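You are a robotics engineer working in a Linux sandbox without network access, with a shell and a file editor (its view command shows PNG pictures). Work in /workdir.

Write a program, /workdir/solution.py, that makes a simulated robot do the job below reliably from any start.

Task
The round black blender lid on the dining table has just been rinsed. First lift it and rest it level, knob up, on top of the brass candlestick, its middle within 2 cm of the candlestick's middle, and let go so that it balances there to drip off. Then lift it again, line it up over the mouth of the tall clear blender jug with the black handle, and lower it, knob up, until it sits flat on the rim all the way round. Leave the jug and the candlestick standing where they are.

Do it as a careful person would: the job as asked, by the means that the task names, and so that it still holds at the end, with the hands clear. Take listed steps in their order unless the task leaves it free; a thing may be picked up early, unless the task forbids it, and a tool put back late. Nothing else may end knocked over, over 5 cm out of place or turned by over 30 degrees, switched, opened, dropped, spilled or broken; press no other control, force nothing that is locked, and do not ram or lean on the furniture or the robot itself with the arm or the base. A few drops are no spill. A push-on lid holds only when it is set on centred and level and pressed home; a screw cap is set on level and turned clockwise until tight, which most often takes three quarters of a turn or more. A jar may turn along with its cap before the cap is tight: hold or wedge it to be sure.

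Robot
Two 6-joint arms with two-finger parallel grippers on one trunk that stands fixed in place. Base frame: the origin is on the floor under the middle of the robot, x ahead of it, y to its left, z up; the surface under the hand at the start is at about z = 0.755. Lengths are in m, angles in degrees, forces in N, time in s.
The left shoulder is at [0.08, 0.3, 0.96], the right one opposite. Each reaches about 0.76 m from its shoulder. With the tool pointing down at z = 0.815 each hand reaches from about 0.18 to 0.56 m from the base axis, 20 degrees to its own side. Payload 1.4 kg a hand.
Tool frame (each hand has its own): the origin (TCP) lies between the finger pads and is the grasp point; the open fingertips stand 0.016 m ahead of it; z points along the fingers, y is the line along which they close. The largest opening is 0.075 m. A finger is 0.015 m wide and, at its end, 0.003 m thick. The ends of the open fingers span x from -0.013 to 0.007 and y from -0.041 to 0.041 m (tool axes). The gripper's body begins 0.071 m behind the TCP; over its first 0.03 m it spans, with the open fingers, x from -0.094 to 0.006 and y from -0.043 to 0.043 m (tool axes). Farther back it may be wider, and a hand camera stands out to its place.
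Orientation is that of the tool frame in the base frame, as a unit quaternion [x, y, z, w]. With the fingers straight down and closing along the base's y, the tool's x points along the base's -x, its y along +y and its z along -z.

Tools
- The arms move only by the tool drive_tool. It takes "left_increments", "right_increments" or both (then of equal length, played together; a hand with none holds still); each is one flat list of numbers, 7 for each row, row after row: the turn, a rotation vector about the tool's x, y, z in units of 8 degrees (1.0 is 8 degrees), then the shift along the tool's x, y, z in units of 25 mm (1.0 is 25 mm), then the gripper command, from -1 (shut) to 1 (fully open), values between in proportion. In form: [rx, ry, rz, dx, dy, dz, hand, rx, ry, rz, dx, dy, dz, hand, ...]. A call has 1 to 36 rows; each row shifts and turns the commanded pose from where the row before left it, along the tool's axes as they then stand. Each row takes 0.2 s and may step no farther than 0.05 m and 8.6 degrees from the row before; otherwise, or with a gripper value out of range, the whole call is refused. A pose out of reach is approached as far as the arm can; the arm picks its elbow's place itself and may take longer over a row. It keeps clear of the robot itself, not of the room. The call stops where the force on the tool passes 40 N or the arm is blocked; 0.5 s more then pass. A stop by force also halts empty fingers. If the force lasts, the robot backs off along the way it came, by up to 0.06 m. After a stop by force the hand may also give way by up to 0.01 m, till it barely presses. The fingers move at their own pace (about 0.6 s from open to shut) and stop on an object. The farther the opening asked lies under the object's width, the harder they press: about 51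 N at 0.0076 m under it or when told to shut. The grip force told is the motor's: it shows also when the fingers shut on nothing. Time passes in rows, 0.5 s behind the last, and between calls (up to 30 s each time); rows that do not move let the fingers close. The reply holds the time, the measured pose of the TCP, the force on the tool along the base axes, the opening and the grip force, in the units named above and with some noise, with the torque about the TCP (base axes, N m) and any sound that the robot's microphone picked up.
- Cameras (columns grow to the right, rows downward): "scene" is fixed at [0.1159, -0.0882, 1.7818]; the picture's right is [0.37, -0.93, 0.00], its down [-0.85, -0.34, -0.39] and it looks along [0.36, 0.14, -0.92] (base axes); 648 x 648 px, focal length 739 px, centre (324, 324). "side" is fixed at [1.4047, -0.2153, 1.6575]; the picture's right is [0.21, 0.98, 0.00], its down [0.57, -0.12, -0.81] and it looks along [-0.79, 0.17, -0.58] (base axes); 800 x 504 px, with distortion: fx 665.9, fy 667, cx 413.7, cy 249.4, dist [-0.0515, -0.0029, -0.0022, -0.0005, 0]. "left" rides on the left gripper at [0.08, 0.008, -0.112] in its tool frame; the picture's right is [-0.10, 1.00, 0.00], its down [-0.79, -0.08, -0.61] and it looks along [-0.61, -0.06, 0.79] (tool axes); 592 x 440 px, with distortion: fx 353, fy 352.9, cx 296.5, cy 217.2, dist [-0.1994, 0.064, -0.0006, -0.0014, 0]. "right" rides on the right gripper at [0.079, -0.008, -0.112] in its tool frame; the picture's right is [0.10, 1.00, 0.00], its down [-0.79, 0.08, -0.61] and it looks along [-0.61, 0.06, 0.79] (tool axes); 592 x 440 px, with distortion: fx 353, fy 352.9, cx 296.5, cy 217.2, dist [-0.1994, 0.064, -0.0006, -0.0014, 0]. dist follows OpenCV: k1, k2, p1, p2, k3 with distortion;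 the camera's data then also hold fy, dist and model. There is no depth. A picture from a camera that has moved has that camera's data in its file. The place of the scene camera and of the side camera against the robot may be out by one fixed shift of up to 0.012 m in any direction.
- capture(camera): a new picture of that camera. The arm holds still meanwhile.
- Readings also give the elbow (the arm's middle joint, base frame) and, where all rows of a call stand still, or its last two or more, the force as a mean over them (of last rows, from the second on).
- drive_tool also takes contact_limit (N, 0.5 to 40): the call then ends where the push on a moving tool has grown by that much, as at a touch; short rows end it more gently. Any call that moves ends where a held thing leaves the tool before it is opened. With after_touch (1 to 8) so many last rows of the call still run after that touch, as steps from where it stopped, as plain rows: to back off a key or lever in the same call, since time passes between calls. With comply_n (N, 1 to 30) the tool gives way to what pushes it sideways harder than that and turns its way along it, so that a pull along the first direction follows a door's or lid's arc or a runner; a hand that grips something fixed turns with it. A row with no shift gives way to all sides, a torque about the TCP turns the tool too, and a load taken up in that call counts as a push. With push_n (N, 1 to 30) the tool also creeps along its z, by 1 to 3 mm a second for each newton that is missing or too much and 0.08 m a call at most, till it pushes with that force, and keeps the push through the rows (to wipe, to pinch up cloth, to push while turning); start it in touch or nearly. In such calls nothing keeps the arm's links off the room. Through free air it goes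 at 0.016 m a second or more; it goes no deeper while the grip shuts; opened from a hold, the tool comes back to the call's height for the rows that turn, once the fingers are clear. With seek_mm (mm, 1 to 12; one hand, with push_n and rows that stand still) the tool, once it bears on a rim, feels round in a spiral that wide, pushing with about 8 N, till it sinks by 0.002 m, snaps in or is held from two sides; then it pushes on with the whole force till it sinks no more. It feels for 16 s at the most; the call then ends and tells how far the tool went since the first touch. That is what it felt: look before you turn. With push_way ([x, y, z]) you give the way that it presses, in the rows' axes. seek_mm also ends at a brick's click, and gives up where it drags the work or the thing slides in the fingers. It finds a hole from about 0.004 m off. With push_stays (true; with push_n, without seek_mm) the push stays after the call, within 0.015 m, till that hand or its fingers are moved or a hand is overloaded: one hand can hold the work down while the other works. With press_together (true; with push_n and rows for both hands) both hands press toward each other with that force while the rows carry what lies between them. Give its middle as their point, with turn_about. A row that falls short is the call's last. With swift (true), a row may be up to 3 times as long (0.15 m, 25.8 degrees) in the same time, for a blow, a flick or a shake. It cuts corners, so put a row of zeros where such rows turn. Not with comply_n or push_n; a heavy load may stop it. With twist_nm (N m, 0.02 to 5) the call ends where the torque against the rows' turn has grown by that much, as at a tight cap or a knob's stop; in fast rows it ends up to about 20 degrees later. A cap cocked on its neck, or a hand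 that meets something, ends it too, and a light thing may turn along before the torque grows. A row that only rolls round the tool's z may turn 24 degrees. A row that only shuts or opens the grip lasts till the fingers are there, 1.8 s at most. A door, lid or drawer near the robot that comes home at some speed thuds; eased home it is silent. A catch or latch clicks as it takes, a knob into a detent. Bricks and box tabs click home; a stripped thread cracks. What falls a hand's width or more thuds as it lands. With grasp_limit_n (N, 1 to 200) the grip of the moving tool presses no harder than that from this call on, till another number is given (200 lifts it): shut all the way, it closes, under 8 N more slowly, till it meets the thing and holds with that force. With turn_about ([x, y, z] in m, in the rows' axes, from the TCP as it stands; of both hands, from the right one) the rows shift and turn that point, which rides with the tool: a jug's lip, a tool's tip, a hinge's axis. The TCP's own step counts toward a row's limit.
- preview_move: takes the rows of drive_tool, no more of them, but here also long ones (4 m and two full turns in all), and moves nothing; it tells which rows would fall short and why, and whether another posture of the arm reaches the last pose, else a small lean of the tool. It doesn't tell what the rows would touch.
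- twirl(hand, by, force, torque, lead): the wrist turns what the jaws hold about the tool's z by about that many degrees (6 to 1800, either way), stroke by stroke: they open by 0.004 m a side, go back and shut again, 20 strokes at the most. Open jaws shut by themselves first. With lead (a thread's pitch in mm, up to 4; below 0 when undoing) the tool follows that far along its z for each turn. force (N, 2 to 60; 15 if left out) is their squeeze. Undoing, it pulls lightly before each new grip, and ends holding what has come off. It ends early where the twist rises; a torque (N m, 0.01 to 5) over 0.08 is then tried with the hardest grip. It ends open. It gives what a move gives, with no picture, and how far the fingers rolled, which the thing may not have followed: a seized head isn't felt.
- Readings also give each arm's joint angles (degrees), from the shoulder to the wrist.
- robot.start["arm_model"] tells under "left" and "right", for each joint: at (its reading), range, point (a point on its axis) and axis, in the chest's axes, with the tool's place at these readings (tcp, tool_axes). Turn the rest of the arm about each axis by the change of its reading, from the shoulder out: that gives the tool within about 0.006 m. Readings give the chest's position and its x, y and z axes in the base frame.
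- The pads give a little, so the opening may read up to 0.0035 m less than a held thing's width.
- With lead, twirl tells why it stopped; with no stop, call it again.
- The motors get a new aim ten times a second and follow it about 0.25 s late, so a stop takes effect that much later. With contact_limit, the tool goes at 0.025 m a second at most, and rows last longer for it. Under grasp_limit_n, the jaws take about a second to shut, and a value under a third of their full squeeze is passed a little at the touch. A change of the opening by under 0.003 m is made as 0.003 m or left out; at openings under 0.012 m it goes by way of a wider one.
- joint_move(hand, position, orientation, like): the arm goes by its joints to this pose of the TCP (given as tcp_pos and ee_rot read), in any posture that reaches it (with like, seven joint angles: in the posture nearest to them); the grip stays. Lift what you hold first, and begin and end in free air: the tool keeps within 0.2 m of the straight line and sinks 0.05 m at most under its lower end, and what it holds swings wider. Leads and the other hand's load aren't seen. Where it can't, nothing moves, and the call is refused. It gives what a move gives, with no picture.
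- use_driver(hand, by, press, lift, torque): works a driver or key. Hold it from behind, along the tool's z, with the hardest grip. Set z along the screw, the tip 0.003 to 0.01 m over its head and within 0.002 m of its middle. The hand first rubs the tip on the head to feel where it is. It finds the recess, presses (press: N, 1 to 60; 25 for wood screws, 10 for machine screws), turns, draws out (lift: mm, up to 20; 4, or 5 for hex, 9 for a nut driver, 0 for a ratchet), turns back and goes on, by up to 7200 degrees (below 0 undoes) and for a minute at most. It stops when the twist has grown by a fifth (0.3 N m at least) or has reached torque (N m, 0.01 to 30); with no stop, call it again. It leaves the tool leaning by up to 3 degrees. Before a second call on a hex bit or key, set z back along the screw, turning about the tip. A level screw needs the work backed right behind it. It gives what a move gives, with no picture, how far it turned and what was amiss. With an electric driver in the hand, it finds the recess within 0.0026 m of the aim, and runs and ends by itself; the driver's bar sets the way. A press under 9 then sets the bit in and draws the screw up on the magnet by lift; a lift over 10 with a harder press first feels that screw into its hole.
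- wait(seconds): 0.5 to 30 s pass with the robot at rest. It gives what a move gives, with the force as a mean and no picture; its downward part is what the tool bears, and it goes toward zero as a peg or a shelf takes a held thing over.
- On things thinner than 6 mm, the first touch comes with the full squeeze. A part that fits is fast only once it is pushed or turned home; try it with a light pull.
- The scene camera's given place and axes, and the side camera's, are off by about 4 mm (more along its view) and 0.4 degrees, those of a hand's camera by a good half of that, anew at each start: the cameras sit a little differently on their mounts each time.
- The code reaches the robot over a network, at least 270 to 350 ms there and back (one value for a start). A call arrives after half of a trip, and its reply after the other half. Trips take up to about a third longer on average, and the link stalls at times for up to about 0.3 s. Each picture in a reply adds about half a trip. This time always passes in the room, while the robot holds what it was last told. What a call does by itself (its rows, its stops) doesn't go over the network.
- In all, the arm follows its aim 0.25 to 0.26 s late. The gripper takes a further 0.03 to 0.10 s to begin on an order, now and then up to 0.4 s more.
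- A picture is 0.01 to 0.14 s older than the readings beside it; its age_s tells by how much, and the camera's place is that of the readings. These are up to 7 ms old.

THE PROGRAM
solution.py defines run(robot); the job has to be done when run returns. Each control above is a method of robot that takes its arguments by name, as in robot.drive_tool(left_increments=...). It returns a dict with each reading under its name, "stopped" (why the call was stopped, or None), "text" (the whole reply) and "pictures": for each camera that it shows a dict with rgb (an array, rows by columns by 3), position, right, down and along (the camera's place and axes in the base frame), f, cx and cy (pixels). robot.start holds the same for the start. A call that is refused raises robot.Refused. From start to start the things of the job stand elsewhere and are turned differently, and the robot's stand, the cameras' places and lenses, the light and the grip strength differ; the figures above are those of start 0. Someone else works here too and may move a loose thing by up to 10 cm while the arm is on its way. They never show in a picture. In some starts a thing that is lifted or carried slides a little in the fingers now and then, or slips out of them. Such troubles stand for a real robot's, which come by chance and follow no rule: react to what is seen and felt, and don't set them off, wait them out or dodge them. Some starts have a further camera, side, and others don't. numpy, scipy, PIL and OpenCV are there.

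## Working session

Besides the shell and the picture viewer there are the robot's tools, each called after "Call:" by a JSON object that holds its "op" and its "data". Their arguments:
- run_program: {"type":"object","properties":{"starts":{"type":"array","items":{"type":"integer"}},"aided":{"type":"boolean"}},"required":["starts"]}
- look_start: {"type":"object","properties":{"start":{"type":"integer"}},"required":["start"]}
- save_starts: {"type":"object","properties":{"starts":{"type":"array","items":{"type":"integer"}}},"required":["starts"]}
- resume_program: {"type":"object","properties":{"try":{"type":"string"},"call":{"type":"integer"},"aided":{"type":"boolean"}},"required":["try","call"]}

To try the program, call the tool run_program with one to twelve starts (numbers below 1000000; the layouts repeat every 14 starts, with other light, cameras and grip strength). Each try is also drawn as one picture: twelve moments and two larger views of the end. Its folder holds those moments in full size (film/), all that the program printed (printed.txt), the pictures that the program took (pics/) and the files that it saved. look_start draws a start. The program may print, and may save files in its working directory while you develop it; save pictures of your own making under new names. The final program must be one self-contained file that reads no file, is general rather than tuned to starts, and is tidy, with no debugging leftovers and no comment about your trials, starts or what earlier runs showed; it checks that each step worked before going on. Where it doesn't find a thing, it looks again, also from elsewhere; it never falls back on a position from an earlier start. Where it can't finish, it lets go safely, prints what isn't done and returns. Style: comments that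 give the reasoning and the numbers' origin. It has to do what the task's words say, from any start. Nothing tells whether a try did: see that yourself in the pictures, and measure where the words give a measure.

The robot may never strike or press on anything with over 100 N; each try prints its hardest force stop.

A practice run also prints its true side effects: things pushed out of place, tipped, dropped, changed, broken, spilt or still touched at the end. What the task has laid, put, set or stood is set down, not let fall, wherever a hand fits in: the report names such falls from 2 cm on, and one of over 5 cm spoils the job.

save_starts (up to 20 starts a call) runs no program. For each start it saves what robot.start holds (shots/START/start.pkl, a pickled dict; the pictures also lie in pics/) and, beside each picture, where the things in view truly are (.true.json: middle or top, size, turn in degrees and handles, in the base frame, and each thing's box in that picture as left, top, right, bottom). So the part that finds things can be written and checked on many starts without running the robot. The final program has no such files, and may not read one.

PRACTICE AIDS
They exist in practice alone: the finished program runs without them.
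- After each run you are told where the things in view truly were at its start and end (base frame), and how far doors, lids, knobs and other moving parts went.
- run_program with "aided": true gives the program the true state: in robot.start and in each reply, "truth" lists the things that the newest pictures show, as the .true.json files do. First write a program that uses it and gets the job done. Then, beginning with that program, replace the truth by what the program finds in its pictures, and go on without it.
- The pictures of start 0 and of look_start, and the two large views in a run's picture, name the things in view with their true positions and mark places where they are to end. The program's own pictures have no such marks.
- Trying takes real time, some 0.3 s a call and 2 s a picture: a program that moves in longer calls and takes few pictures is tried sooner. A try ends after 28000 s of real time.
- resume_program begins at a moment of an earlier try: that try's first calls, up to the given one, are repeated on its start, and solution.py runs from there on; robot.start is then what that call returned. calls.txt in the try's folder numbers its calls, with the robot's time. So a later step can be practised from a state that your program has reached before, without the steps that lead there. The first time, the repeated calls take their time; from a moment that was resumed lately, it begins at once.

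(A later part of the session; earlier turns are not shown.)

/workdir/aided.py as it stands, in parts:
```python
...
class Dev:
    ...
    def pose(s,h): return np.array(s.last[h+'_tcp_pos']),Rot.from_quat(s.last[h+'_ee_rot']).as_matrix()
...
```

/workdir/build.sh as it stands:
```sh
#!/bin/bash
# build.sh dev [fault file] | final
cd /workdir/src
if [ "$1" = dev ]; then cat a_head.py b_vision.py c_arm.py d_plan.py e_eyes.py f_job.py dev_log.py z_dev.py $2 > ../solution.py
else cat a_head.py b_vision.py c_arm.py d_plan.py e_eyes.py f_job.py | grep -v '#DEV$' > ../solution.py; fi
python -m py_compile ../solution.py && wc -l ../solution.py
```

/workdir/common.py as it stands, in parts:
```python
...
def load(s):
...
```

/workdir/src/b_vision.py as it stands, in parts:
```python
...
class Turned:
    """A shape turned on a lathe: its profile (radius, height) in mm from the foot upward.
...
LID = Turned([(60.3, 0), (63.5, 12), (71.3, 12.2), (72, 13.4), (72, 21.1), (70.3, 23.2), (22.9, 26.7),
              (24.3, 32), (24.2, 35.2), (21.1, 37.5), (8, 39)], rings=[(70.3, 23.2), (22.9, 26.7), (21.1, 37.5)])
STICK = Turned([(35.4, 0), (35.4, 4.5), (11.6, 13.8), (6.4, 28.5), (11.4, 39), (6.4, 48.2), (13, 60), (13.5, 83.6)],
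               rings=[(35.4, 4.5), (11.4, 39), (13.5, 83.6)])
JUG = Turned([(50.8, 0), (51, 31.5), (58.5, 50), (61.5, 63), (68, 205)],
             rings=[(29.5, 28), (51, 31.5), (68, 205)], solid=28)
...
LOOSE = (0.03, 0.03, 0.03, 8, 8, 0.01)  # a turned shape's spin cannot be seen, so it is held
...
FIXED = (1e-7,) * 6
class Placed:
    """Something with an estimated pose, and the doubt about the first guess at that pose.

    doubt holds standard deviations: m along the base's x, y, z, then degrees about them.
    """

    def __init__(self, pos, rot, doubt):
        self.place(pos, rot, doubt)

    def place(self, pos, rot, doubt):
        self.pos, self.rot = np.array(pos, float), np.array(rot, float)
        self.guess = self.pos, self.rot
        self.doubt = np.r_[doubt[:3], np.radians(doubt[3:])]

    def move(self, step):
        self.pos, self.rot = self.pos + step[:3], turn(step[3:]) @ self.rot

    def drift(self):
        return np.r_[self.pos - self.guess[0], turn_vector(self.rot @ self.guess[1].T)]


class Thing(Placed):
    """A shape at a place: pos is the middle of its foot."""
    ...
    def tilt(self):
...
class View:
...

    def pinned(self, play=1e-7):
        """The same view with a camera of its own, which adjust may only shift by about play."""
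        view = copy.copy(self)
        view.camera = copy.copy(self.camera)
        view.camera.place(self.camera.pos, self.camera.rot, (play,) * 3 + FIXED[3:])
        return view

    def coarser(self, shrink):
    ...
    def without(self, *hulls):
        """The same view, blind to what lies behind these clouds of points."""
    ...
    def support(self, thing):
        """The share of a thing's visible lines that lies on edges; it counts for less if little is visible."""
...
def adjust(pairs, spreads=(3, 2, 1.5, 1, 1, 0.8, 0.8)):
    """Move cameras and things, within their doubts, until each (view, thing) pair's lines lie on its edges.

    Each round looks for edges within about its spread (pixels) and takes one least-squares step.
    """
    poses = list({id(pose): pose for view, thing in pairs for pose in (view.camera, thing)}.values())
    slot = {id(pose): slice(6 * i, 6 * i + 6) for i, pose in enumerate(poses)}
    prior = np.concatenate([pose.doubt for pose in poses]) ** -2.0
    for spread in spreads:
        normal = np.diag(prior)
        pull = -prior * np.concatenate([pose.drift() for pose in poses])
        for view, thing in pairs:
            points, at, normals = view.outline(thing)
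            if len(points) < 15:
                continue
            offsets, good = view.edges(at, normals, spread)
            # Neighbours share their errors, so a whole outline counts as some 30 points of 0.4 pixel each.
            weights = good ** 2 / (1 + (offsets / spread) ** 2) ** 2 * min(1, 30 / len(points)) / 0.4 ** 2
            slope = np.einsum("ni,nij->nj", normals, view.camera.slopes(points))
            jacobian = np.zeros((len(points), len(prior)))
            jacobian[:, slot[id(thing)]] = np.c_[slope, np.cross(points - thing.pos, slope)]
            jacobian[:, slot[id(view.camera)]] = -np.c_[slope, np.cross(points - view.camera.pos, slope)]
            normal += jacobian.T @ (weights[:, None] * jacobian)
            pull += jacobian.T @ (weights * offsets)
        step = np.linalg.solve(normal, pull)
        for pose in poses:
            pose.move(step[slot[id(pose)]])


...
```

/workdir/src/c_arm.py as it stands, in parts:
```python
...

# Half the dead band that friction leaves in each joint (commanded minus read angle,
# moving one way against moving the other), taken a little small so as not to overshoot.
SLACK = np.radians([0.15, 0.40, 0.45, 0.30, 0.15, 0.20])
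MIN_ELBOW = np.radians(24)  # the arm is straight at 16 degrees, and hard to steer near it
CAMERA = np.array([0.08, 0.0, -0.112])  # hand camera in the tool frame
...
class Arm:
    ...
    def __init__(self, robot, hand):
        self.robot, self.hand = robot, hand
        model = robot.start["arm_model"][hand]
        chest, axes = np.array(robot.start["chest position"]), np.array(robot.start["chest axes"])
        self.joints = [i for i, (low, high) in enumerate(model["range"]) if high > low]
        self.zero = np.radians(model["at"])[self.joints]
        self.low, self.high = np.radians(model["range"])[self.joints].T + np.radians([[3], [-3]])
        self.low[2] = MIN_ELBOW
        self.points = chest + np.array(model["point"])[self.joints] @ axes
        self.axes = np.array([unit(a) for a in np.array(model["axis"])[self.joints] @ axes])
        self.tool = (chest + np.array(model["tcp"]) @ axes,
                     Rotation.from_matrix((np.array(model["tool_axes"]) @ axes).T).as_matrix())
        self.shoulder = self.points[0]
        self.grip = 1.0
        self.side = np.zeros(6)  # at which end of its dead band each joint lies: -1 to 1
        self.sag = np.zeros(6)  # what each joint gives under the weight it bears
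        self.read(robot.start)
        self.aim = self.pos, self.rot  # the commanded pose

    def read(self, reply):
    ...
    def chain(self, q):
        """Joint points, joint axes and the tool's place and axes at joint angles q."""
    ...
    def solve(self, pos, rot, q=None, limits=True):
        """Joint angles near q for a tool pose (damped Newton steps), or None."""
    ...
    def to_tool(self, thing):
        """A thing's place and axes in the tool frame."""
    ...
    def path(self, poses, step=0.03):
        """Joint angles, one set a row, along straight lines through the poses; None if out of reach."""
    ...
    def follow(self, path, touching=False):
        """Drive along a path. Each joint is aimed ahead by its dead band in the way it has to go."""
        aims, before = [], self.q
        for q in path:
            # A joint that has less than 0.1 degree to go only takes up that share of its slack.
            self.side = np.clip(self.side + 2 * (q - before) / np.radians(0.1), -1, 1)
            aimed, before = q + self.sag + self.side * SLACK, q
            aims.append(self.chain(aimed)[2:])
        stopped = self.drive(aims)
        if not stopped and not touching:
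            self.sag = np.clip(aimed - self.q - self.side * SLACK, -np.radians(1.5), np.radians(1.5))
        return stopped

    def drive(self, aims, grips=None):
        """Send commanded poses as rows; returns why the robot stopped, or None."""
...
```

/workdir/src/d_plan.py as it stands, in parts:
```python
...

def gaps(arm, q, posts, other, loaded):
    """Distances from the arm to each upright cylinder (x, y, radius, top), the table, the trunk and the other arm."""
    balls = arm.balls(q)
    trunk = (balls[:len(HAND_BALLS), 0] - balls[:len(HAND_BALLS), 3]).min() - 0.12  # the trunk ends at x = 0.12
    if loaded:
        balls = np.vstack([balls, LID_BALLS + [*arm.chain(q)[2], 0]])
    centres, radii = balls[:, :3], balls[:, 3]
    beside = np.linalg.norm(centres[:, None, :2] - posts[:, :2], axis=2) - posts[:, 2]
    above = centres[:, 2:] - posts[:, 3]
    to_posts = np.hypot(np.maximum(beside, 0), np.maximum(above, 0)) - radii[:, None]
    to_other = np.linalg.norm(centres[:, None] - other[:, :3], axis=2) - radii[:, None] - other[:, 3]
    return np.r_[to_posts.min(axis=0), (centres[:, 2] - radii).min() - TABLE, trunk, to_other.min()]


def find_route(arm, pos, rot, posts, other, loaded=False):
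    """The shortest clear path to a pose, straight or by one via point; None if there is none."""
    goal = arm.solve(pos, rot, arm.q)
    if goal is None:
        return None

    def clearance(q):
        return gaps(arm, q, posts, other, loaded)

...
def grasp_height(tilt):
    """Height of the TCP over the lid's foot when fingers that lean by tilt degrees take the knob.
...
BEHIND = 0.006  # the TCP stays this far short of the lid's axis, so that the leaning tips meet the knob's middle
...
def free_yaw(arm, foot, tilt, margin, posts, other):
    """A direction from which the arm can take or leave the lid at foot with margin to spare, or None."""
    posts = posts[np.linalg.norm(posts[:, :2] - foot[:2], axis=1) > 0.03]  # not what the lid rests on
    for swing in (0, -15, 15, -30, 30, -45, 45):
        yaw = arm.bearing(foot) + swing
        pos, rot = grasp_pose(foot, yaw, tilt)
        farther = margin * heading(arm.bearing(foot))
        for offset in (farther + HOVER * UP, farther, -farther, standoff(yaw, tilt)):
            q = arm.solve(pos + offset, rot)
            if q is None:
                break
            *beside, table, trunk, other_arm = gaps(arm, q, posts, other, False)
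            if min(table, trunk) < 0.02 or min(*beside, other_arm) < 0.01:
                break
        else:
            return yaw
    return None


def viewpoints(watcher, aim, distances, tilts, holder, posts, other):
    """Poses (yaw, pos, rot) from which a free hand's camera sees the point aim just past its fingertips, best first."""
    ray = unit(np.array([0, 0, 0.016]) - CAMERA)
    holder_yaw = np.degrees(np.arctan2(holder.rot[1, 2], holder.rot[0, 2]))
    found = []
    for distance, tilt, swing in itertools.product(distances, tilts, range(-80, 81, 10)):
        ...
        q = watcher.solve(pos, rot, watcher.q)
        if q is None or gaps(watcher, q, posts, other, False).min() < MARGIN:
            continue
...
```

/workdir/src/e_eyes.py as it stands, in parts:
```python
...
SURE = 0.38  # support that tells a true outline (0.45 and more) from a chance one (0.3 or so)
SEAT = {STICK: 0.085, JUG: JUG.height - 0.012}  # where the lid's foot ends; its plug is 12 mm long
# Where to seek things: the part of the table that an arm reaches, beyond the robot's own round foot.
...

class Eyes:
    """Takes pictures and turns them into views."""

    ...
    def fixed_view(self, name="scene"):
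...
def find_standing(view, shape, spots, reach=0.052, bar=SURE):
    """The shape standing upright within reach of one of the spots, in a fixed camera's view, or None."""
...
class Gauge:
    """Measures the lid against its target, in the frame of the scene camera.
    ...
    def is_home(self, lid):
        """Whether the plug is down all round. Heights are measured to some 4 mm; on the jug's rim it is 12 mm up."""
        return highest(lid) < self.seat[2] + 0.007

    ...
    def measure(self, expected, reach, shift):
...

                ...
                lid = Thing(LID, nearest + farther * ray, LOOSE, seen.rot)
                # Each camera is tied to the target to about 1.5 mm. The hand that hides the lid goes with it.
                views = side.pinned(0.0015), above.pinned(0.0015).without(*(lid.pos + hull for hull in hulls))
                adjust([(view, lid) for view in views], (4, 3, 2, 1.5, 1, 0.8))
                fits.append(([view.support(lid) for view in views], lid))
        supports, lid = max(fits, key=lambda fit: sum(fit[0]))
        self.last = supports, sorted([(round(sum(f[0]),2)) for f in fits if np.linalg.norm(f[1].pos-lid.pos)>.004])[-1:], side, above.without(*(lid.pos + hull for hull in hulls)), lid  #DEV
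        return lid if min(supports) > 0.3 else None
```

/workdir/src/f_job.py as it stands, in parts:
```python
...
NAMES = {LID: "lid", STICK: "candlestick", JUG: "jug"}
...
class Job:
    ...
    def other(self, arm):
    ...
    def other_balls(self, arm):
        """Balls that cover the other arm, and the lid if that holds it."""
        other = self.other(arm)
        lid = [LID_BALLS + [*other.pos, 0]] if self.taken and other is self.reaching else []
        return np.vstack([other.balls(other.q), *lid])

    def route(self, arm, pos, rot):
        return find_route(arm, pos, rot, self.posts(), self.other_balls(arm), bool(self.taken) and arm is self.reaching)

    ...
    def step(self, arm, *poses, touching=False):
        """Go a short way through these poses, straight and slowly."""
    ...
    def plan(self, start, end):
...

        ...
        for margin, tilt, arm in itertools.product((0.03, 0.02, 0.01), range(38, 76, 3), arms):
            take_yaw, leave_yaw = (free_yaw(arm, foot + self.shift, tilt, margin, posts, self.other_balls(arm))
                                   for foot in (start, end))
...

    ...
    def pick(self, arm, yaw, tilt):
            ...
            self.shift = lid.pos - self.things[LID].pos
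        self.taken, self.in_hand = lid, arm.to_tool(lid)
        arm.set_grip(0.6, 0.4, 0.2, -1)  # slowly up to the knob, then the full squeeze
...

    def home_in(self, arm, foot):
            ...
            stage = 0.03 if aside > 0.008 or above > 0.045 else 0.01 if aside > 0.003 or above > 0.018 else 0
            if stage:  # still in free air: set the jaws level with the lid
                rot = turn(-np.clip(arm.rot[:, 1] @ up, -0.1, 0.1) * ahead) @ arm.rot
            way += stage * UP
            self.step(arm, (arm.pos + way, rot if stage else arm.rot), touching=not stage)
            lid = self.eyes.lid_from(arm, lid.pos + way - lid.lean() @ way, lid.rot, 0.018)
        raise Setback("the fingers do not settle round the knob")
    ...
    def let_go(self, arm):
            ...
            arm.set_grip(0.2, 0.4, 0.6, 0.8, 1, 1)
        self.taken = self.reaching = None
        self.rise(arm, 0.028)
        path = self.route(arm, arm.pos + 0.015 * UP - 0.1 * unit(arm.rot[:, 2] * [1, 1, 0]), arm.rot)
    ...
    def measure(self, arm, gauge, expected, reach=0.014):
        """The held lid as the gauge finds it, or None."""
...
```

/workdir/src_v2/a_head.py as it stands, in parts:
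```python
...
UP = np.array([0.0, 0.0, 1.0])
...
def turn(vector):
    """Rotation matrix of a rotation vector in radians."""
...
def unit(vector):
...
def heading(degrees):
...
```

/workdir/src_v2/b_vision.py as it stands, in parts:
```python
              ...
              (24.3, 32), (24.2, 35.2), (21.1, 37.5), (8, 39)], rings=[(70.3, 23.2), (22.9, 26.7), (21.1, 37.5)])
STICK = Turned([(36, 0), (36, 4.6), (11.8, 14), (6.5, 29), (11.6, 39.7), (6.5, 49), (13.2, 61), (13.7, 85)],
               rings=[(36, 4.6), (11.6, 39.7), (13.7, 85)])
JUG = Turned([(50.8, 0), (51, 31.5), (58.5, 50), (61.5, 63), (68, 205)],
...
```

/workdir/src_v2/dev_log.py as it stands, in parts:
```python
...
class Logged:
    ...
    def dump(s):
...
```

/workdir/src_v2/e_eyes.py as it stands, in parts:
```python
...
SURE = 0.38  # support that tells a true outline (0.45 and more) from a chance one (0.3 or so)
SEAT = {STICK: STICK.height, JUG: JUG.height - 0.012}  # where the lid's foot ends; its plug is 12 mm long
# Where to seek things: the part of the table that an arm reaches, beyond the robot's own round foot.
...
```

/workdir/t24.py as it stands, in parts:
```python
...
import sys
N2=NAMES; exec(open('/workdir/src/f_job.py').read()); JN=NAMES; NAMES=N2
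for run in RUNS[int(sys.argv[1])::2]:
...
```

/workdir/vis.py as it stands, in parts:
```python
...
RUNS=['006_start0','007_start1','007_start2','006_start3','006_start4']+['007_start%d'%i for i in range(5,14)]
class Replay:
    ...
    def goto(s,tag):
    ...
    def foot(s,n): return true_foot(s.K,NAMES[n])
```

```bash
cd /workdir && ls runs | tail -3 && cat runs/010_start8/printed.txt; cat solution.py | head -30; ./build.sh dev
```

```text
009_start6
009_start8
010_start8
30 1 0 top [-1.   1.  49.8] end [0. 0. 0.] creep [ 0.1  0.1 -0.1] [22.8, 38.6, 0.0, 51.1, 36.2, 93.3, -1.9]
30 2 0 top [-2.9  1.1 52. ] end [-0.6  0.5  1. ] creep [-0.1 -0.1  0.1] [22.8, 38.3, 0.0, 51.5, 36.0, 93.2, -1.8]
30 2 1 top [-2.2  1.4 52. ] end [ 0.4  0.4 -0.2] creep [-0.1 -0.1  0.3] [22.8, 38.5, 0.0, 51.5, 35.8, 93.2, -1.8]
30 3 1 top [-2.3  0.5 49.3] end [0.2 0.  5.7] creep [0.1 0.4 0.1] [22.8, 38.2, 0.0, 50.9, 36.1, 93.3, -1.8]
30 4 1 top [-1.8  1.4 51. ] end [-0.2  0.1  8.2] creep [ 0.   0.  -0.1] [22.8, 37.9, 0.0, 51.0, 36.0, 93.3, -1.8]
30 6 1 top [-1.4  0.4 51. ] end [0.4 0.5 7.9] creep [-0.1  0.   0.1] [22.8, 38.3, 0.0, 50.3, 36.5, 93.2, -1.8]
30 10 1 top [-0.8  1.3 49.7] end [0.  0.4 6.9] creep [0. 0. 0.] [22.8, 38.2, 0.0, 50.7, 36.3, 93.2, -1.8]
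30 6 2 top [-4.   2.5 54.3] end [-0.1  0.5  7.1] creep [0. 0. 0.] [22.8, 38.0, 0.0, 51.1, 36.1, 93.2, -1.8]
30 12 2 top [-1.4  0.5 47.7] end [0.7 0.1 7.3] creep [0. 0. 0.] [22.8, 38.5, 0.0, 50.2, 36.6, 93.2, -1.8]
30 20 0 top [ 0.2  0.8 50. ] end [-0.4  1.   7.2] creep [0. 0. 0.] [22.7, 37.9, 0.0, 51.2, 36.1, 93.2, -1.8]
20 1 0 top [-1.9  1.4 43.9] end [-1.8  1.   0.6] creep [0.5 0.7 0.6] [22.8, 38.0, 0.0, 51.9, 36.1, 93.2, -1.7]
20 2 0 top [-2.1  1.6 43.3] end [-1.7  1.6  1.7] creep [ 0.  -0.1 -0.2] [22.7, 37.7, 0.0, 52.4, 35.6, 93.2, -1.7]
20 2 1 top [-2.1  2.9 43.5] end [ 0.1  1.  -1.2] creep [ 0.   0.  -0.1] [22.7, 38.4, 0.0, 51.6, 35.9, 93.2, -1.7]
20 3 1 top [-1.2  2.  43.6] end [-0.8  1.6  5.3] creep [0.2 0.2 0.1] [22.7, 37.8, 0.0, 51.6, 35.9, 93.2, -1.7]
20 4 1 top [-1.5  1.5 40.9] end [0.6 0.  3.6] creep [0.2 0.7 0.5] [22.8, 38.6, 0.0, 50.6, 36.3, 93.2, -1.7]
20 6 1 top [-1.3  0.7 44.1] end [0.3 0.8 6.1] creep [ 0.  -0.1 -0.6] [22.7, 38.1, 0.0, 51.0, 36.0, 93.2, -1.7]
20 10 1 top [-1.7  1.4 42.3] end [0.7 0.6 5.1] creep [0. 0. 0.] [22.7, 38.1, 0.0, 51.2, 35.8, 93.2, -1.7]
20 6 2 top [-1.2  0.7 42. ] end [0.4 1.1 5.3] creep [-0.1  0.  -0.1] [22.7, 38.3, 0.0, 50.9, 36.1, 93.2, -1.7]
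20 12 2 top [-0.7  1.6 42.1] end [0.6 0.5 6. ] creep [0. 0. 0.] [22.7, 38.3, 0.0, 50.7, 36.2, 93.2, -1.7]
20 20 0 top [-2.   1.2 42.7] end [-0.6  0.4  7.5] creep [0.2 0.2 0.2] [22.8, 38.1, 0.0, 50.7, 36.4, 93.2, -1.7]
12 1 0 top [-0.8  1.3 26.8] end [-0.4  0.8  7.6] creep [ 0.   0.  -0.2] [22.7, 37.8, 0.0, 51.2, 36.0, 93.2, -1.7]
12 2 0 top [-1.2  1.3 33.7] end [-0.6  1.5 11.1] creep [ 0.  -0.1 -0.2] [22.7, 37.8, 0.0, 50.5, 36.5, 93.1, -1.7]
12 2 1 top [-0.9  0.8 36.2] end [0.  1.3 9.7] creep [-0.3 -0.7 -1.6] [22.7, 37.9, 0.0, 50.7, 36.3, 93.2, -1.7]
12 3 1 top [-1.1  1.2 32.1] end [-0.4 -0.1  8.8] creep [-0.1  0.4 -0.4] [22.8, 37.9, 0.0, 50.9, 36.1, 93.2, -1.7]
12 4 1 top [-1.3  0.5 33.4] end [-0.8  1.1 11.3] creep [0. 0. 0.] [22.7, 37.9, 0.0, 50.3, 36.7, 93.2, -1.7]
12 6 1 top [-1.2  0.5 31.4] end [0.1 0.8 9.8] creep [-0.1  0.1 -0.1] [22.7, 38.0, 0.0, 50.5, 36.3, 93.2, -1.7]
12 10 1 top [-0.6  1.4 33.7] end [ 0.   0.3 10.7] creep [0. 0. 0.] [22.7, 38.0, 0.0, 50.4, 36.4, 93.2, -1.7]
12 6 2 top [-0.4  1.1 32.4] end [ 0.6  0.7 12.9] creep [ 0.   0.  -0.1] [22.7, 38.2, 0.0, 49.7, 36.7, 93.2, -1.7]
12 12 2 top [-0.3  1.6 34.8] end [0.4 0.8 8.2] creep [0.  0.  0.1] [22.7, 38.2, 0.0, 50.5, 36.3, 93.2, -1.7]
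12 20 0 top [-0.7  1.4 32.1] end [0.1 1.6 8.6] creep [0. 0. 0.] [22.6, 38.0, 0.0, 50.7, 36.3, 93.1, -1.7]
import numpy as np
from scipy.spatial.transform import Rotation
def run(robot):
    r=robot.drive_tool(left_increments=[0,0,0,0,0,0,-1])
    R=Rotation.from_quat(r['left_ee_rot']).as_matrix(); up=R.T@np.array([0,0,1.])
    def rows(d,n,ease):
        s=np.arange(n+1)/n
        if ease==1: s=(1-np.cos(np.pi*s))/2
        if ease==2: s=1-(1-s)**3
        return [x for k in np.diff(s) for x in [0,0,0,*map(float,up*d*k/25),-1]]
    robot.drive_tool(left_increments=rows(10,3,0))
    p0=None
    for d in (30,20,12):
        for n,e in ((1,0),(2,0),(2,1),(3,1),(4,1),(6,1),(10,1),(6,2),(12,2),(20,0)):
            a=robot.drive_tool(left_increments=rows(d,3,1)); b=robot.drive_tool(left_increments=rows(-d,n,e)); c=robot.wait(seconds=1)
            P=lambda r:np.array(r['left_tcp_pos'])*1000
            if p0 is None: p0=P(b)
            print(d,n,e,'top',(P(a)-p0).round(1),'end',(P(b)-p0).round(1),'creep',(P(c)-P(b)).round(1),b['left_joint angles'])
1258 ../solution.py
```

```bash
cd /workdir && export OMP_NUM_THREADS=1 && cat > t26.py <<'E'
from vis import *
import os
def moves(run):
    R=Replay(run); out=[]; prev={h:a.q.copy() for h,a in R.arms.items()}
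    for i,(t,r) in enumerate(R.L):
        if not t.startswith('drive') or 'kw' not in r: continue
        h='left' if 'left_increments' in r['kw'] else 'right'; a=R.arms[h]; pos,rot=a.aim; q0=a.q.copy(); q=a.q; qs=[prev[h]]
        for row in np.reshape(r['kw'][h+'_increments'],(-1,7)):
            pos=pos+rot@row[3:6]*.025; rot=rot@turn(np.radians(8*row[:3])); q=a.solve(pos,rot,q,False) if q is not None else None; qs.append(q)
        a.read(r); a.aim=(a.pos,a.rot) if r['stopped'] else (pos,rot)
        if q is None or r['stopped']: prev[h]=a.q; continue
        prev[h]=q; Q=np.degrees(qs); d=np.degrees(a.q-q0)
        mono=np.array([(np.diff(Q[1:,j])*np.sign(d[j])>=-0.02).all() for j in range(6)])
        P=a.chain(a.q)[0]; rr=lambda p:np.linalg.norm((p-a.shoulder)[:2])
        out.append(dict(run=run,i=i,h=h,loaded=a.width<.06,q=np.degrees(a.q),d=d,o=np.degrees(q-a.q),mono=mono,r=rr(a.pos),re=rr(P[2]),rw=rr(P[3]),z=a.pos[2],n=len(Q)-1,last=np.abs(Q[-1]-Q[-2])))
    return out
runs=[r for r in sorted(os.listdir('runs')) if r[:3] in('006','007','008','009')]
M=sum((moves(r) for r in runs),[]); pickle.dump(M,open('moves.pkl','wb')); print(len(M))
E
python t26.py && cat > t27.py <<'E'
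import pickle,numpy as np
np.set_printoptions(precision=2,suppress=True,linewidth=200)
M=pickle.load(open('moves.pkl','rb'))
for j in range(6):
    S=[m for m in M if m['mono'][j] and abs(m['d'][j])>.4 and m['last'].max()<3]
    s=np.sign([m['d'][j] for m in S]); o=np.array([m['o'][j] for m in S]); L=np.array([m['loaded'] for m in S])*1.
    lever=np.array([{1:m['r'],2:m['r']-m['re'],3:m['r']-m['rw']}.get(j,m['r']) for m in S]); lm=lever.mean()
    X=np.c_[s*0+1,s,s*(lever-lm),lever-lm,L,s*L]; w=np.ones(len(o))
    for _ in range(10):
        c=np.linalg.lstsq(X*w[:,None],o*w,rcond=None)[0]; e=o-X@c; w=1/np.sqrt(1+(e/.25)**2)
    print(j,len(S),'lever %.2f'%lm,'[1,s,s*lever,lever,L,sL]',c,'mad',(1.48*np.median(abs(e))).round(2))
    per=[]
    for run in sorted({(m['run'],m['h']) for m in S}):
        k=np.array([(m['run'],m['h'])==run for m in S])
        if min((s[k]>0).sum(),(s[k]<0).sum())>=2: per.append(c[1]+(np.median(e[k&(s>0)])-np.median(e[k&(s<0)]))/2)
    print('   per arm and run',np.sort(per))
E
python t27.py
```

```text
1140
0 316 lever 0.40 [1,s,s*lever,lever,L,sL] [ 0.02  0.21 -0.11  0.03 -0.01 -0.01] mad 0.15
   per arm and run [0.08 0.11 0.12 0.19 0.2  0.2  0.21 0.21 0.23 0.24 0.24 0.25 0.29 0.33 0.34 0.37]
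1 495 lever 0.48 [1,s,s*lever,lever,L,sL] [-0.    0.7   1.55 -0.22 -0.32 -0.01] mad 0.21
   per arm and run [0.46 0.49 0.49 0.54 0.54 0.54 0.58 0.59 0.59 0.59 0.61 0.62 0.62 0.62 0.63 0.63 0.66 0.66 0.66 0.66 0.68 0.69 0.7  0.7  0.7  0.7  0.71 0.71 0.73 0.73 0.74 0.74 0.79 0.8  0.83 0.95]
2 630 lever 0.35 [1,s,s*lever,lever,L,sL] [-0.18  0.47  0.25 -0.55 -0.13 -0.08] mad 0.33
   per arm and run [0.05 0.25 0.31 0.33 0.34 0.34 0.36 0.37 0.39 0.39 0.4  0.41 0.41 0.44 0.44 0.44 0.45 0.45 0.46 0.48 0.48 0.48 0.5  0.5  0.5  0.51 0.52 0.52 0.53 0.53 0.54 0.56 0.59 0.6  0.61 0.63 0.65 0.67 0.69]
3 708 lever 0.13 [1,s,s*lever,lever,L,sL] [ 0.03  0.44  2.15 -0.79 -0.67 -0.14] mad 0.38
   per arm and run [-0.17 -0.04  0.14  0.17  0.26  0.27  0.34  0.35  0.35  0.35  0.36  0.38  0.38  0.39  0.4   0.4   0.41  0.41  0.41  0.41  0.42  0.44  0.47  0.48  0.48  0.49  0.52  0.53  0.56  0.56  0.56  0.59  0.6
  0.61  0.61  0.63  0.64  0.75]
4 267 lever 0.45 [1,s,s*lever,lever,L,sL] [-0.06  0.27 -0.55  0.08  0.06 -0.01] mad 0.2
   per arm and run [-0.14  0.14  0.17  0.25  0.25  0.27  0.29  0.34  0.39]
5 217 lever 0.41 [1,s,s*lever,lever,L,sL] [-0.02  0.28 -0.39  0.11  0.01  0.01] mad 0.2
   per arm and run [0.05 0.11 0.14 0.14 0.18 0.23 0.27 0.31 0.33 0.35 0.36 0.37 0.47]
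```

```bash
cd /workdir && export OMP_NUM_THREADS=1 && python - <<'E'
def sub(f,a,b):
    s=open(f).read(); assert s.count(a)==1,(f,a,s.count(a)); open(f,'w').write(s.replace(a,b))
C='src/c_arm.py'
sub(C,'''# Half the dead band that friction leaves in each joint (commanded minus read angle,
# moving one way against moving the other), taken a little small so as not to overshoot.
SLACK = np.radians([0.15, 0.40, 0.45, 0.30, 0.15, 0.20])
''','''# Half the dead band that friction leaves in each joint (commanded minus read angle, moving one way
# against moving the other), taken a little small so as not to overshoot. The shoulder's grows with
# the weight on it, and is given per metre of reach.
SLACK = np.radians([0.17, 0.0, 0.42, 0.35, 0.2, 0.22])
SLACK_PER_REACH = np.radians([0, 1.35, 0, 0, 0, 0])
DROOP = np.radians([0, -0.35, -0.2, -0.6, 0, 0])  # commanded minus read angle that the lid's weight adds
''')
sub(C,'''        self.grip = 1.0
''','''        self.grip, self.loaded = 1.0, False
''')
sub(C,'''# what each joint gives under the weight it bears''','''# what else each joint has lately been off by''')
sub(C,'''            aimed, before = q + self.sag + self.side * SLACK, q
            aims.append(self.chain(aimed)[2:])
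        stopped = self.drive(aims)
        if not stopped and not touching:
            self.sag = np.clip(aimed - self.q - self.side * SLACK, -np.radians(1.5), np.radians(1.5))
''','''            slack = SLACK + SLACK_PER_REACH * np.linalg.norm((self.chain(q)[2] - self.shoulder)[:2])
            aims.append(self.chain(q + self.side * slack + self.loaded * DROOP + self.sag)[2:])
            before = q
        stopped = self.drive(aims)
        if not stopped and not touching:
            self.sag = np.clip(self.sag + path[-1] - self.q, -np.radians(1.5), np.radians(1.5))
''')
D='src/d_plan.py'
sub(D,'def gaps(arm, q, posts, other, loaded):','def gaps(arm, q, posts, other):')
sub(D,'    if loaded:','    if arm.loaded:')
sub(D,'def find_route(arm, pos, rot, posts, other, loaded=False):','def find_route(arm, pos, rot, posts, other):')
sub(D,'gaps(arm, q, posts, other, loaded)','gaps(arm, q, posts, other)')
sub(D,'gaps(arm, q, posts, other, False)','gaps(arm, q, posts, other)')
sub(D,'gaps(watcher, q, posts, other, False)','gaps(watcher, q, posts, other)')
J='src/f_job.py'
sub(J,'if self.taken and other is self.reaching else []','if other.loaded else []')
sub(J,'self.other_balls(arm), bool(self.taken) and arm is self.reaching)','self.other_balls(arm))')
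sub(J,'self.taken, self.in_hand = lid, arm.to_tool(lid)','self.taken, self.in_hand, arm.loaded = lid, arm.to_tool(lid), True')
sub(J,'        self.taken = self.reaching = None\n','        self.taken, self.reaching, arm.loaded = None, None, False\n')
sub(J,'''            if stage:  # still in free air: set the jaws level with the lid
                rot = turn(-np.clip(arm.rot[:, 1] @ up, -0.1, 0.1) * ahead) @ arm.rot
            way += stage * UP
            self.step(arm, (arm.pos + way, rot if stage else arm.rot), touching=not stage)
''','''            roll = np.clip(arm.rot[:, 1] @ up, -0.1, 0.1) if stage else 0  # the jaws are set level on the way
            way += stage * UP
            self.step(arm, (arm.pos + way, turn(-roll * ahead) @ arm.rot))
''')
B='src/b_vision.py'
sub(B,'''    doubt holds standard deviations: m along the base's x, y, z, then degrees about them.
''','''    doubt holds standard deviations: m along three axes (the base's unless given), then degrees about the base's.
''')
sub(B,'''    def place(self, pos, rot, doubt):
        self.pos, self.rot = np.array(pos, float), np.array(rot, float)
        self.guess = self.pos, self.rot
        self.doubt = np.r_[doubt[:3], np.radians(doubt[3:])]
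''','''    def place(self, pos, rot, doubt, axes=np.eye(3)):
        self.pos, self.rot, self.doubt = np.array(pos, float), np.array(rot, float), doubt
        self.guess = self.pos, self.rot
        self.stiffness = block_diag(axes.T / np.square(doubt[:3]) @ axes, np.diag(np.radians(doubt[3:]) ** -2))
''')
sub(B,'''    def pinned(self, play=1e-7):
        """The same view with a camera of its own, which adjust may only shift by about play."""
        view = copy.copy(self)
        view.camera = copy.copy(self.camera)
        view.camera.place(self.camera.pos, self.camera.rot, (play,) * 3 + FIXED[3:])
        return view
''','''    def pinned(self, point=UP, along=1e-7, across=1e-7):
        """The same view with a camera of its own, which adjust may only shift so far along and across its ray to point."""
        view, camera = copy.copy(self), copy.copy(self.camera)
        camera.place(camera.pos, camera.rot, (along, across, across, *FIXED[3:]), np.linalg.svd([point - camera.pos])[2])
        view.camera = camera
        return view
''')
sub(B,'''    prior = np.concatenate([pose.doubt for pose in poses]) ** -2.0
    for spread in spreads:
        normal = np.diag(prior)
        pull = -prior * np.concatenate([pose.drift() for pose in poses])
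''','''    prior = block_diag(*(pose.stiffness for pose in poses))
    for spread in spreads:
        normal = prior.copy()
        pull = -prior @ np.concatenate([pose.drift() for pose in poses])
''')
sub('src/a_head.py','from scipy.spatial','from scipy.linalg import block_diag\nfrom scipy.spatial')
E_='src/e_eyes.py'
sub(E_,'''                # Each camera is tied to the target to about 1.5 mm. The hand that hides the lid goes with it.
                views = side.pinned(0.0015), above.pinned(0.0015).without(*(lid.pos + hull for hull in hulls))
''','''                # Each camera is tied to the target well across its line of sight, but poorly along it.
                views = side.pinned(lid.pos, *PLAY[0]), above.pinned(lid.pos, *PLAY[1]).without(*(lid.pos + hull for hull in hulls))
''')
sub(E_,'class Eyes:','PLAY=[(0.004,0.0007),(0.012,0.0015)]\nclass Eyes:')
sub(E_,'''                fits.append(([view.support(lid) for view in views], lid))
        supports, lid = max(fits, key=lambda fit: sum(fit[0]))
''','''                fits.append(([view.support(lid) for view in views], lid))
                lid.views = views  #DEV
        supports, lid = max(fits, key=lambda fit: sum(fit[0]))
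''')
sub(E_,'side, above.without(*(lid.pos + hull for hull in hulls)), lid  #DEV','*lid.views, lid  #DEV')
E
cat > t28.py <<'E'
# replay every logged gauge call:  t28.py part 'PLAY'
from vis import *
import sys,vis,os
if len(sys.argv)>2: vis.PLAY=eval(sys.argv[2])
rng=np.random.default_rng(0); SH={'candlestick':STICK,'jug':JUG}
runs=[r for r in sorted(os.listdir('runs')) if r[:3]>='008' and os.path.exists(f'runs/{r}/log.pkl')]
out=[]
for run in runs:
    R=Replay(run); G=None; last=None; n=0
    for k,(t,r) in enumerate(R.L):
        if not('fit' in r and len(r['fit'][0][1])==2): continue
        (_,lp,lr),(tn,tp,_)=r['fit'][0][1]; h=list(r['pictures'])[0]; w=R.arms[h]; o=R.arms['left' if h=='right' else 'right']
        for a in R.arms.values(): a.read(r['state'])
        R.pics={**r['pictures'],**R.L[k+1][1]['pictures']}; R.K=R.L[k+1][1]['known']
        if NAMES['lid'] not in R.K: continue
        if last is None or last[0]!=h or np.linalg.norm(last[1]-w.pos)>.005: G=Gauge(R.eyes,w,Thing(SH[tn],tp,FIXED)); n=0; st=k
        last=h,w.pos; n+=1
        if n>6 and o.width<.06: continue
        d=R.foot('lid')-R.foot('jug' if tn=='jug' else 'stick'); ex=Thing(LID,tp+d+rng.normal(0,.002,3),LOOSE,lr)
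        if o.width<.06: z=o.rot[:,2]; shift=o.pos-(grasp_height(np.degrees(np.arccos(-z[2])))*UP-BEHIND*unit(z*[1,1,0]))-ex.pos
        G.last=None; G.measure(ex,.014,shift)
        if G.last is None: continue
        sup,alt,side,above,lid=G.last; e=(lid.pos-tp-d)*1000; ray=unit((tp-side.camera.pos)*[1,1,0])
        out.append((run,st,tn,np.array([e@ray,e@np.cross(UP,ray),e[2]]),sup,lid.tilt()-R.K[NAMES['lid']]['tilt']))
for tn in SH:
    S=[o for o in out if o[2]==tn]; keys=sorted({o[:2] for o in S}); m=np.array([np.median([o[3] for o in S if o[:2]==k],0) for k in keys])
    if tn=='jug' and len(sys.argv)<4:
        for k,x in zip(keys,m): print('  ',k,x.round(1),np.std([o[3] for o in S if o[:2]==k],0).round(1))
    E=np.array([o[3] for o in S]); print(tn,len(S),'station mean',m.mean(0),'rms',np.sqrt((m**2).mean(0)),'all rms',np.sqrt((E**2).mean(0)),'min sup',np.min([o[4] for o in S],0),'tilt',np.std([o[5] for o in S]).round(2))
E
python t28.py 0 '[(0.0015,0.0015),(0.0015,0.0015)]' > o0.txt 2>&1 & python t28.py 0 '[(0.004,0.0007),(0.012,0.0015)]' > o1.txt 2>&1; wait; cat o0.txt o1.txt
```

```text
candlestick 103 station mean [ 0.63  0.57 -1.49] rms [0.95 0.76 1.63] all rms [1.11 0.94 1.53] min sup [0.42 0.52] tilt 0.42
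   ('008_start1', 67) [-0.9 -0.   0.9] [0.5 0.5 1. ]
   ('008_start3', 56) [0.6 0.9 2.8] [1.1 1.1 1.4]
   ('009_start0', 77) [-3.2  0.1  1.3] [0.7 0.3 1.2]
   ('009_start2', 55) [-1.7 -0.7  1.5] [0.6 0.8 1.2]
   ('009_start6', 90) [-0.   3.4  1.2] [0.5 0.7 0.9]
   ('009_start8', 55) [-0.5  1.6  4.6] [0.6 0.5 0.5]
   ('009_start8', 197) [-2.5  2.7  3.6] [0.6 0.4 0.6]
jug 46 station mean [-1.18  1.13  2.28] rms [1.73 1.8  2.62] all rms [1.89 1.87 2.75] min sup [0.4  0.53] tilt 0.77
candlestick 103 station mean [ 0.1   0.48 -1.47] rms [0.54 0.65 1.56] all rms [0.74 0.72 1.5 ] min sup [0.43 0.6 ] tilt 0.42
   ('008_start1', 67) [ 1.6 -0.7 -0.3] [0.2 0.3 0.8]
   ('008_start3', 56) [1.7 2.2 0.1] [0.9 1.2 0.7]
   ('009_start0', 77) [-1.9  0.5  0.2] [0.5 0.3 0.5]
   ('009_start2', 55) [-0.2 -0.5 -0.2] [0.6 0.5 0.9]
   ('009_start6', 90) [ 2.1  2.9 -0.3] [0.2 0.6 0.6]
   ('009_start8', 55) [ 0.8 -0.2  0. ] [0.4 0.5 0.8]
   ('009_start8', 197) [-0.   2.1 -1.2] [0.5 0.3 0.4]
jug 46 station mean [ 0.6   0.89 -0.23] rms [1.45 1.63 0.48] all rms [1.62 1.73 0.91] min sup [0.4  0.62] tilt 0.7
```

```bash
cd /workdir && export OMP_NUM_THREADS=1 && cat > t29.py <<'E'
# jug gauge errors on all runs, against the jug's heading
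from vis import *
import sys,vis,os
vis.PLAY=eval(sys.argv[1]); rng=np.random.default_rng(0); rows=[]
def add(run,R,G,lid,d):
    e=(lid.pos-G.target.pos-d)*1000; yaw=R.K[NAMES['jug']]['yaw']; ray=unit((G.target.pos-G.station[0])*[1,1,0]); sr=unit((G.target.pos-np.array(R.pics['scene']['position']))*[1,1,0])
    rows.append((run,e,heading(yaw),ray,sr))
hold=lambda o:grasp_height(np.degrees(np.arccos(-o.rot[2,2])))*UP-BEHIND*unit(o.rot[:,2]*[1,1,0])
for run in RUNS:
    R=Replay(run); w,o=R.arms['right'],R.arms['left']; R.goto('survey'); G=Gauge(R.eyes,w,find_standing(R.eyes.fixed_view(),JUG,[R.foot('jug')],.03))
    for stage in('hover','low'):
        R.goto('jug '+stage); d=R.foot('lid')-R.foot('jug'); ex=Thing(LID,G.target.pos+d+rng.normal(0,.002,3),LOOSE)
        lid=G.measure(ex,.014,o.pos-hold(o)-ex.pos)
        if lid and not(run.endswith('t9') and stage=='low'): add(run,R,G,lid,d)
for run in [r for r in sorted(os.listdir('runs')) if r[:3]>='008' and os.path.exists(f'runs/{r}/log.pkl')]:
    R=Replay(run); last=None
    for k,(t,r) in enumerate(R.L):
        if not('fit' in r and len(r['fit'][0][1])==2): continue
        (_,lp,lr),(tn,tp,_)=r['fit'][0][1]; h=list(r['pictures'])[0]; w=R.arms[h]; o=R.arms['left' if h=='right' else 'right']
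        if tn!='jug' or NAMES['lid'] not in R.L[k+1][1]['known']: continue
        for a in R.arms.values(): a.read(r['state'])
        R.pics={**r['pictures'],**R.L[k+1][1]['pictures']}; R.K=R.L[k+1][1]['known']
        if last is None or np.linalg.norm(last-w.pos)>.005: G=Gauge(R.eyes,w,Thing(JUG,tp,FIXED)); n=0; st=k
        last=w.pos; n+=1
        if n>3: continue
        d=R.foot('lid')-R.foot('jug'); ex=Thing(LID,tp+d+rng.normal(0,.002,3),LOOSE,lr); lid=G.measure(ex,.014,o.pos-hold(o)-ex.pos)
        if lid: add(run+'/%d'%st,R,G,lid,d)
keys=list(dict.fromkeys(r[0] for r in rows)); A=np.array([np.mean([r[1:] for r in rows if r[0]==k],0) for k in keys]); e,h,ray,sr=A.transpose(1,0,2)
c=lambda u:np.c_[(e*u).sum(1),(e*np.cross(UP,u)).sum(1)]
T=np.c_[c(h),c(ray),c(sr),e[:,2]]
if len(sys.argv)>2:
    for k,t in zip(keys,T): print(k.ljust(16),t.round(1))
print(sys.argv[1],'head(2) ray(2) sceneray(2) z: mean',T.mean(0),'rms',np.sqrt((T**2).mean(0)))
e=e-h*T[:,0].mean(); T=np.c_[c(ray),c(sr)]; print('   corrected: mean',T.mean(0),'rms',np.sqrt((T**2).mean(0)),'max',np.linalg.norm(e[:,:2],axis=1).max())
E
python t29.py '[(0.004,0.0007),(0.012,0.0015)]' v > o0.txt 2>&1 & python t29.py '[(0.004,0.0003),(0.012,0.002)]' > o1.txt 2>&1; wait; cat o0.txt o1.txt
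```

```text
006_start0       [-0.8 -2.  -1.2  1.8 -2.1  0.6 -0.1]
007_start1       [ 1.9 -1.4  2.3 -0.6  1.9  1.4 -0.9]
007_start2       [-0.1  0.6 -0.6  0.2 -0.6 -0.1  0.2]
006_start3       [ 2.8  1.2  1.6  2.5 -1.8  2.4  0.1]
006_start4       [ 0.9 -0.9  1.2 -0.5  1.1  0.6 -0.4]
007_start5       [ 0.1  0.2  0.1 -0.2  0.2 -0.  -2. ]
007_start6       [ 0.  -0.6 -0.5 -0.2  0.1 -0.6 -0.5]
007_start7       [ 0.5  0.1  0.5 -0.2  0.5  0.2 -0.6]
007_start8       [ 0.8 -0.2 -0.   0.8 -0.8  0.1 -1. ]
007_start9       [1.6 2.6 0.7 3.  1.3 2.8 0.8]
007_start10      [ 1.8 -1.9  2.5 -0.7  1.7  1.9 -0.7]
007_start11      [-0.4  0.2 -0.1  0.4 -0.2  0.4 -0.4]
007_start12      [ 0.6  1.  -1.   0.5  0.7  0.9 -1.1]
007_start13      [ 0.3 -1.  -0.4 -1.   0.3 -1.  -0.9]
008_start1/67    [ 1.2 -1.2  1.6 -0.7  1.5  0.8 -1.1]
008_start3/56    [ 3.2 -0.4  2.8  1.5 -0.4  3.2 -0.3]
009_start0/77    [ 0.6 -2.1 -2.   0.8 -2.1 -0.7 -0.4]
009_start2/55    [-0.5 -0.5  0.2 -0.7  0.5 -0.5 -1. ]
009_start6/90    [ 3.3  0.6  2.   2.7  3.1  1.2 -1.1]
009_start8/55    [-0.6 -0.7  0.8 -0.4  0.5  0.8 -0.5]
009_start8/197   [ 1.6 -1.3  0.1  2.1 -1.7  1.1 -1.3]
[(0.004,0.0007),(0.012,0.0015)] head(2) ray(2) sceneray(2) z: mean [ 0.89 -0.37  0.5   0.53  0.19  0.74 -0.64] rms [1.47 1.2  1.36 1.33 1.37 1.33 0.87]
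   corrected: mean [0.18 0.37 0.   0.55] rms [1.01 1.34 1.2  1.18] max 2.732408887925698
[(0.004,0.0003),(0.012,0.002)] head(2) ray(2) sceneray(2) z: mean [ 0.74 -0.37  0.26  0.74 -0.16  0.65 -0.69] rms [1.47 1.35 1.27 1.54 1.58 1.23 0.86]
   corrected: mean [-0.    0.6  -0.32  0.49] rms [0.97 1.58 1.46 1.14] max 3.18919387935526
```

```bash
cd /workdir && export OMP_NUM_THREADS=1 && python - <<'E'
def sub(f,a,b):
    s=open(f).read(); assert s.count(a)==1,(f,a,s.count(a)); open(f,'w').write(s.replace(a,b))
sub('src/b_vision.py','''STICK = Turned([(35.4, 0), (35.4, 4.5), (11.6, 13.8), (6.4, 28.5), (11.4, 39), (6.4, 48.2), (13, 60), (13.5, 83.6)],
               rings=[(35.4, 4.5), (11.4, 39), (13.5, 83.6)])''','''STICK = Turned([(36, 0), (36, 4.6), (11.8, 14), (6.5, 29), (11.6, 39.7), (6.5, 49), (13.2, 61), (13.7, 85)],
               rings=[(36, 4.6), (11.6, 39.7), (13.7, 85)])''')
E_='src/e_eyes.py'
sub(E_,'SEAT = {STICK: 0.085,','SEAT = {STICK: STICK.height,')
sub(E_,'PLAY=[(0.004,0.0007),(0.012,0.0015)]\n','')
sub(E_,'''                views = side.pinned(lid.pos, *PLAY[0]), above.pinned(lid.pos, *PLAY[1]).without(*(lid.pos + hull for hull in hulls))
''','''                views = (side.pinned(lid.pos, 0.004, 0.0007),
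                         above.pinned(lid.pos, 0.012, 0.0015).without(*(lid.pos + hull for hull in hulls)))
''')
sub(E_,'Heights are measured to some 4 mm;','Heights are measured to some 2 mm;')
E
python t28.py 0 | grep -v '^ '; ./build.sh dev
```

```text
candlestick 103 station mean [-0.21  0.32  0.7 ] rms [0.52 0.53 0.93] all rms [0.82 0.63 1.01] min sup [0.42 0.58] tilt 0.43
jug 46 station mean [ 0.6   0.89 -0.23] rms [1.45 1.63 0.48] all rms [1.62 1.73 0.91] min sup [0.4  0.62] tilt 0.7
1264 ../solution.py
```

Call:
{"op": "run_program", "data": {"starts": [6,8,4,5,7,9], "aided": true}}

```text
start 6: the program ran to its end; ended at 179 s after 96 calls; force stops 0; side effects: none; picture: runs/011_start6/film.png
truly, at the start (base frame, m): blender lid middle [0.553, -0.204, 0.774], turned 74.0 degrees; brass candlestick middle [0.432, 0.133, 0.797], turned -113.0 degrees; blender jug middle [0.606, -0.002, 0.858], turned -8.0 degrees
truly, at the end (base frame, m): blender lid middle [0.582, 0.0, 0.967], turned 115.0 degrees; brass candlestick middle [0.432, 0.133, 0.797], turned -113.0 degrees; blender jug middle [0.606, -0.002, 0.858], turned -8.0 degrees
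setback 8 18s the lid is not where it was seen
on candlestick [0.0, 0.0, 84.5] 0
on jug [-0.2, -1.3, 192.5] 0

start 8: the program ran to its end; ended at 154 s after 85 calls; force stops 0; side effects: none; picture: runs/011_start8/film.png
truly, at the start (base frame, m): blender lid middle [0.526, -0.226, 0.774], turned -102.0 degrees; brass candlestick middle [0.393, 0.086, 0.797], turned 155.0 degrees; blender jug middle [0.598, 0.084, 0.858], turned 173.0 degrees; sparkling water jug middle [0.837, 0.21, 0.82], turned 30.0 degrees
truly, at the end (base frame, m): blender lid middle [0.624, 0.081, 0.967], turned -35.0 degrees; brass candlestick middle [0.393, 0.086, 0.797], turned 155.0 degrees; blender jug middle [0.598, 0.084, 0.858], turned 173.0 degrees
on candlestick [1.0, -1.0, 84.5] 0
on jug [2.2, -0.1, 192.5] 0

start 4: the program ran to its end; ended at 148 s after 79 calls; force stops 0; side effects: none; picture: runs/011_start4/film.png
truly, at the start (base frame, m): blender lid middle [0.442, -0.171, 0.774], turned -95.0 degrees; brass candlestick middle [0.443, 0.198, 0.797], turned 118.0 degrees; blender jug middle [0.652, 0.066, 0.858], turned 88.0 degrees
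truly, at the end (base frame, m): blender lid middle [0.651, 0.042, 0.967], turned -57.0 degrees; brass candlestick middle [0.443, 0.198, 0.797], turned 118.0 degrees; blender jug middle [0.652, 0.066, 0.858], turned 88.0 degrees
on candlestick [3.0, 2.0, 84.5] 0
on jug [-0.2, -0.0, 192.5] 0

start 5: the program ran to its end; ended at 169 s after 95 calls; force stops 0; side effects: none; picture: runs/011_start5/film.png
truly, at the start (base frame, m): blender lid middle [0.481, -0.209, 0.774], turned -156.0 degrees; brass candlestick middle [0.459, 0.068, 0.797], turned -148.0 degrees; blender jug middle [0.649, 0.016, 0.858], turned -51.0 degrees
truly, at the end (base frame, m): blender lid middle [0.635, 0.035, 0.967], turned -114.0 degrees; brass candlestick middle [0.459, 0.068, 0.797], turned -148.0 degrees; blender jug middle [0.649, 0.016, 0.858], turned -51.0 degrees
setback 16 27s the lid slipped in the fingers
on candlestick [4.0, 0.0, 84.5] 0
on jug [1.1, 0.3, 192.5] 0

start 7: the program ran to its end; ended at 178 s after 101 calls; force stops 0; side effects: none; picture: runs/011_start7/film.png
truly, at the start (base frame, m): blender lid middle [0.606, -0.109, 0.774], turned -164.0 degrees; brass candlestick middle [0.415, -0.003, 0.797], turned 150.0 degrees; blender jug middle [0.611, 0.198, 0.858], turned 41.0 degrees
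truly, at the end (base frame, m): blender lid middle [0.591, 0.182, 0.967], turned -118.0 degrees; brass candlestick middle [0.415, -0.003, 0.797], turned 150.0 degrees; blender jug middle [0.611, 0.198, 0.858], turned 41.0 degrees
setback 15 28s stopped in row 5 (right hand): the held thing left the tool; the commanded pose is now the measured one
on candlestick [1.0, 1.0, 84.5] 0
on jug [-1.9, -0.3, 192.5] 0

start 9: the program ran to its end; ended at 177 s after 101 calls; force stops 0; side effects: none; picture: runs/011_start9/film.png
truly, at the start (base frame, m): blender lid middle [0.497, -0.187, 0.774], turned 107.0 degrees; brass candlestick middle [0.459, 0.153, 0.797], turned 97.0 degrees; blender jug middle [0.66, 0.26, 0.858], turned 80.0 degrees
truly, at the end (base frame, m): blender lid middle [0.658, 0.237, 0.967], turned 161.0 degrees; brass candlestick middle [0.459, 0.153, 0.797], turned 97.0 degrees; blender jug middle [0.66, 0.26, 0.858], turned 80.0 degrees
on candlestick [3.0, 2.0, 84.5] 0
on jug [2.2, 0.6, 192.5] 0
```

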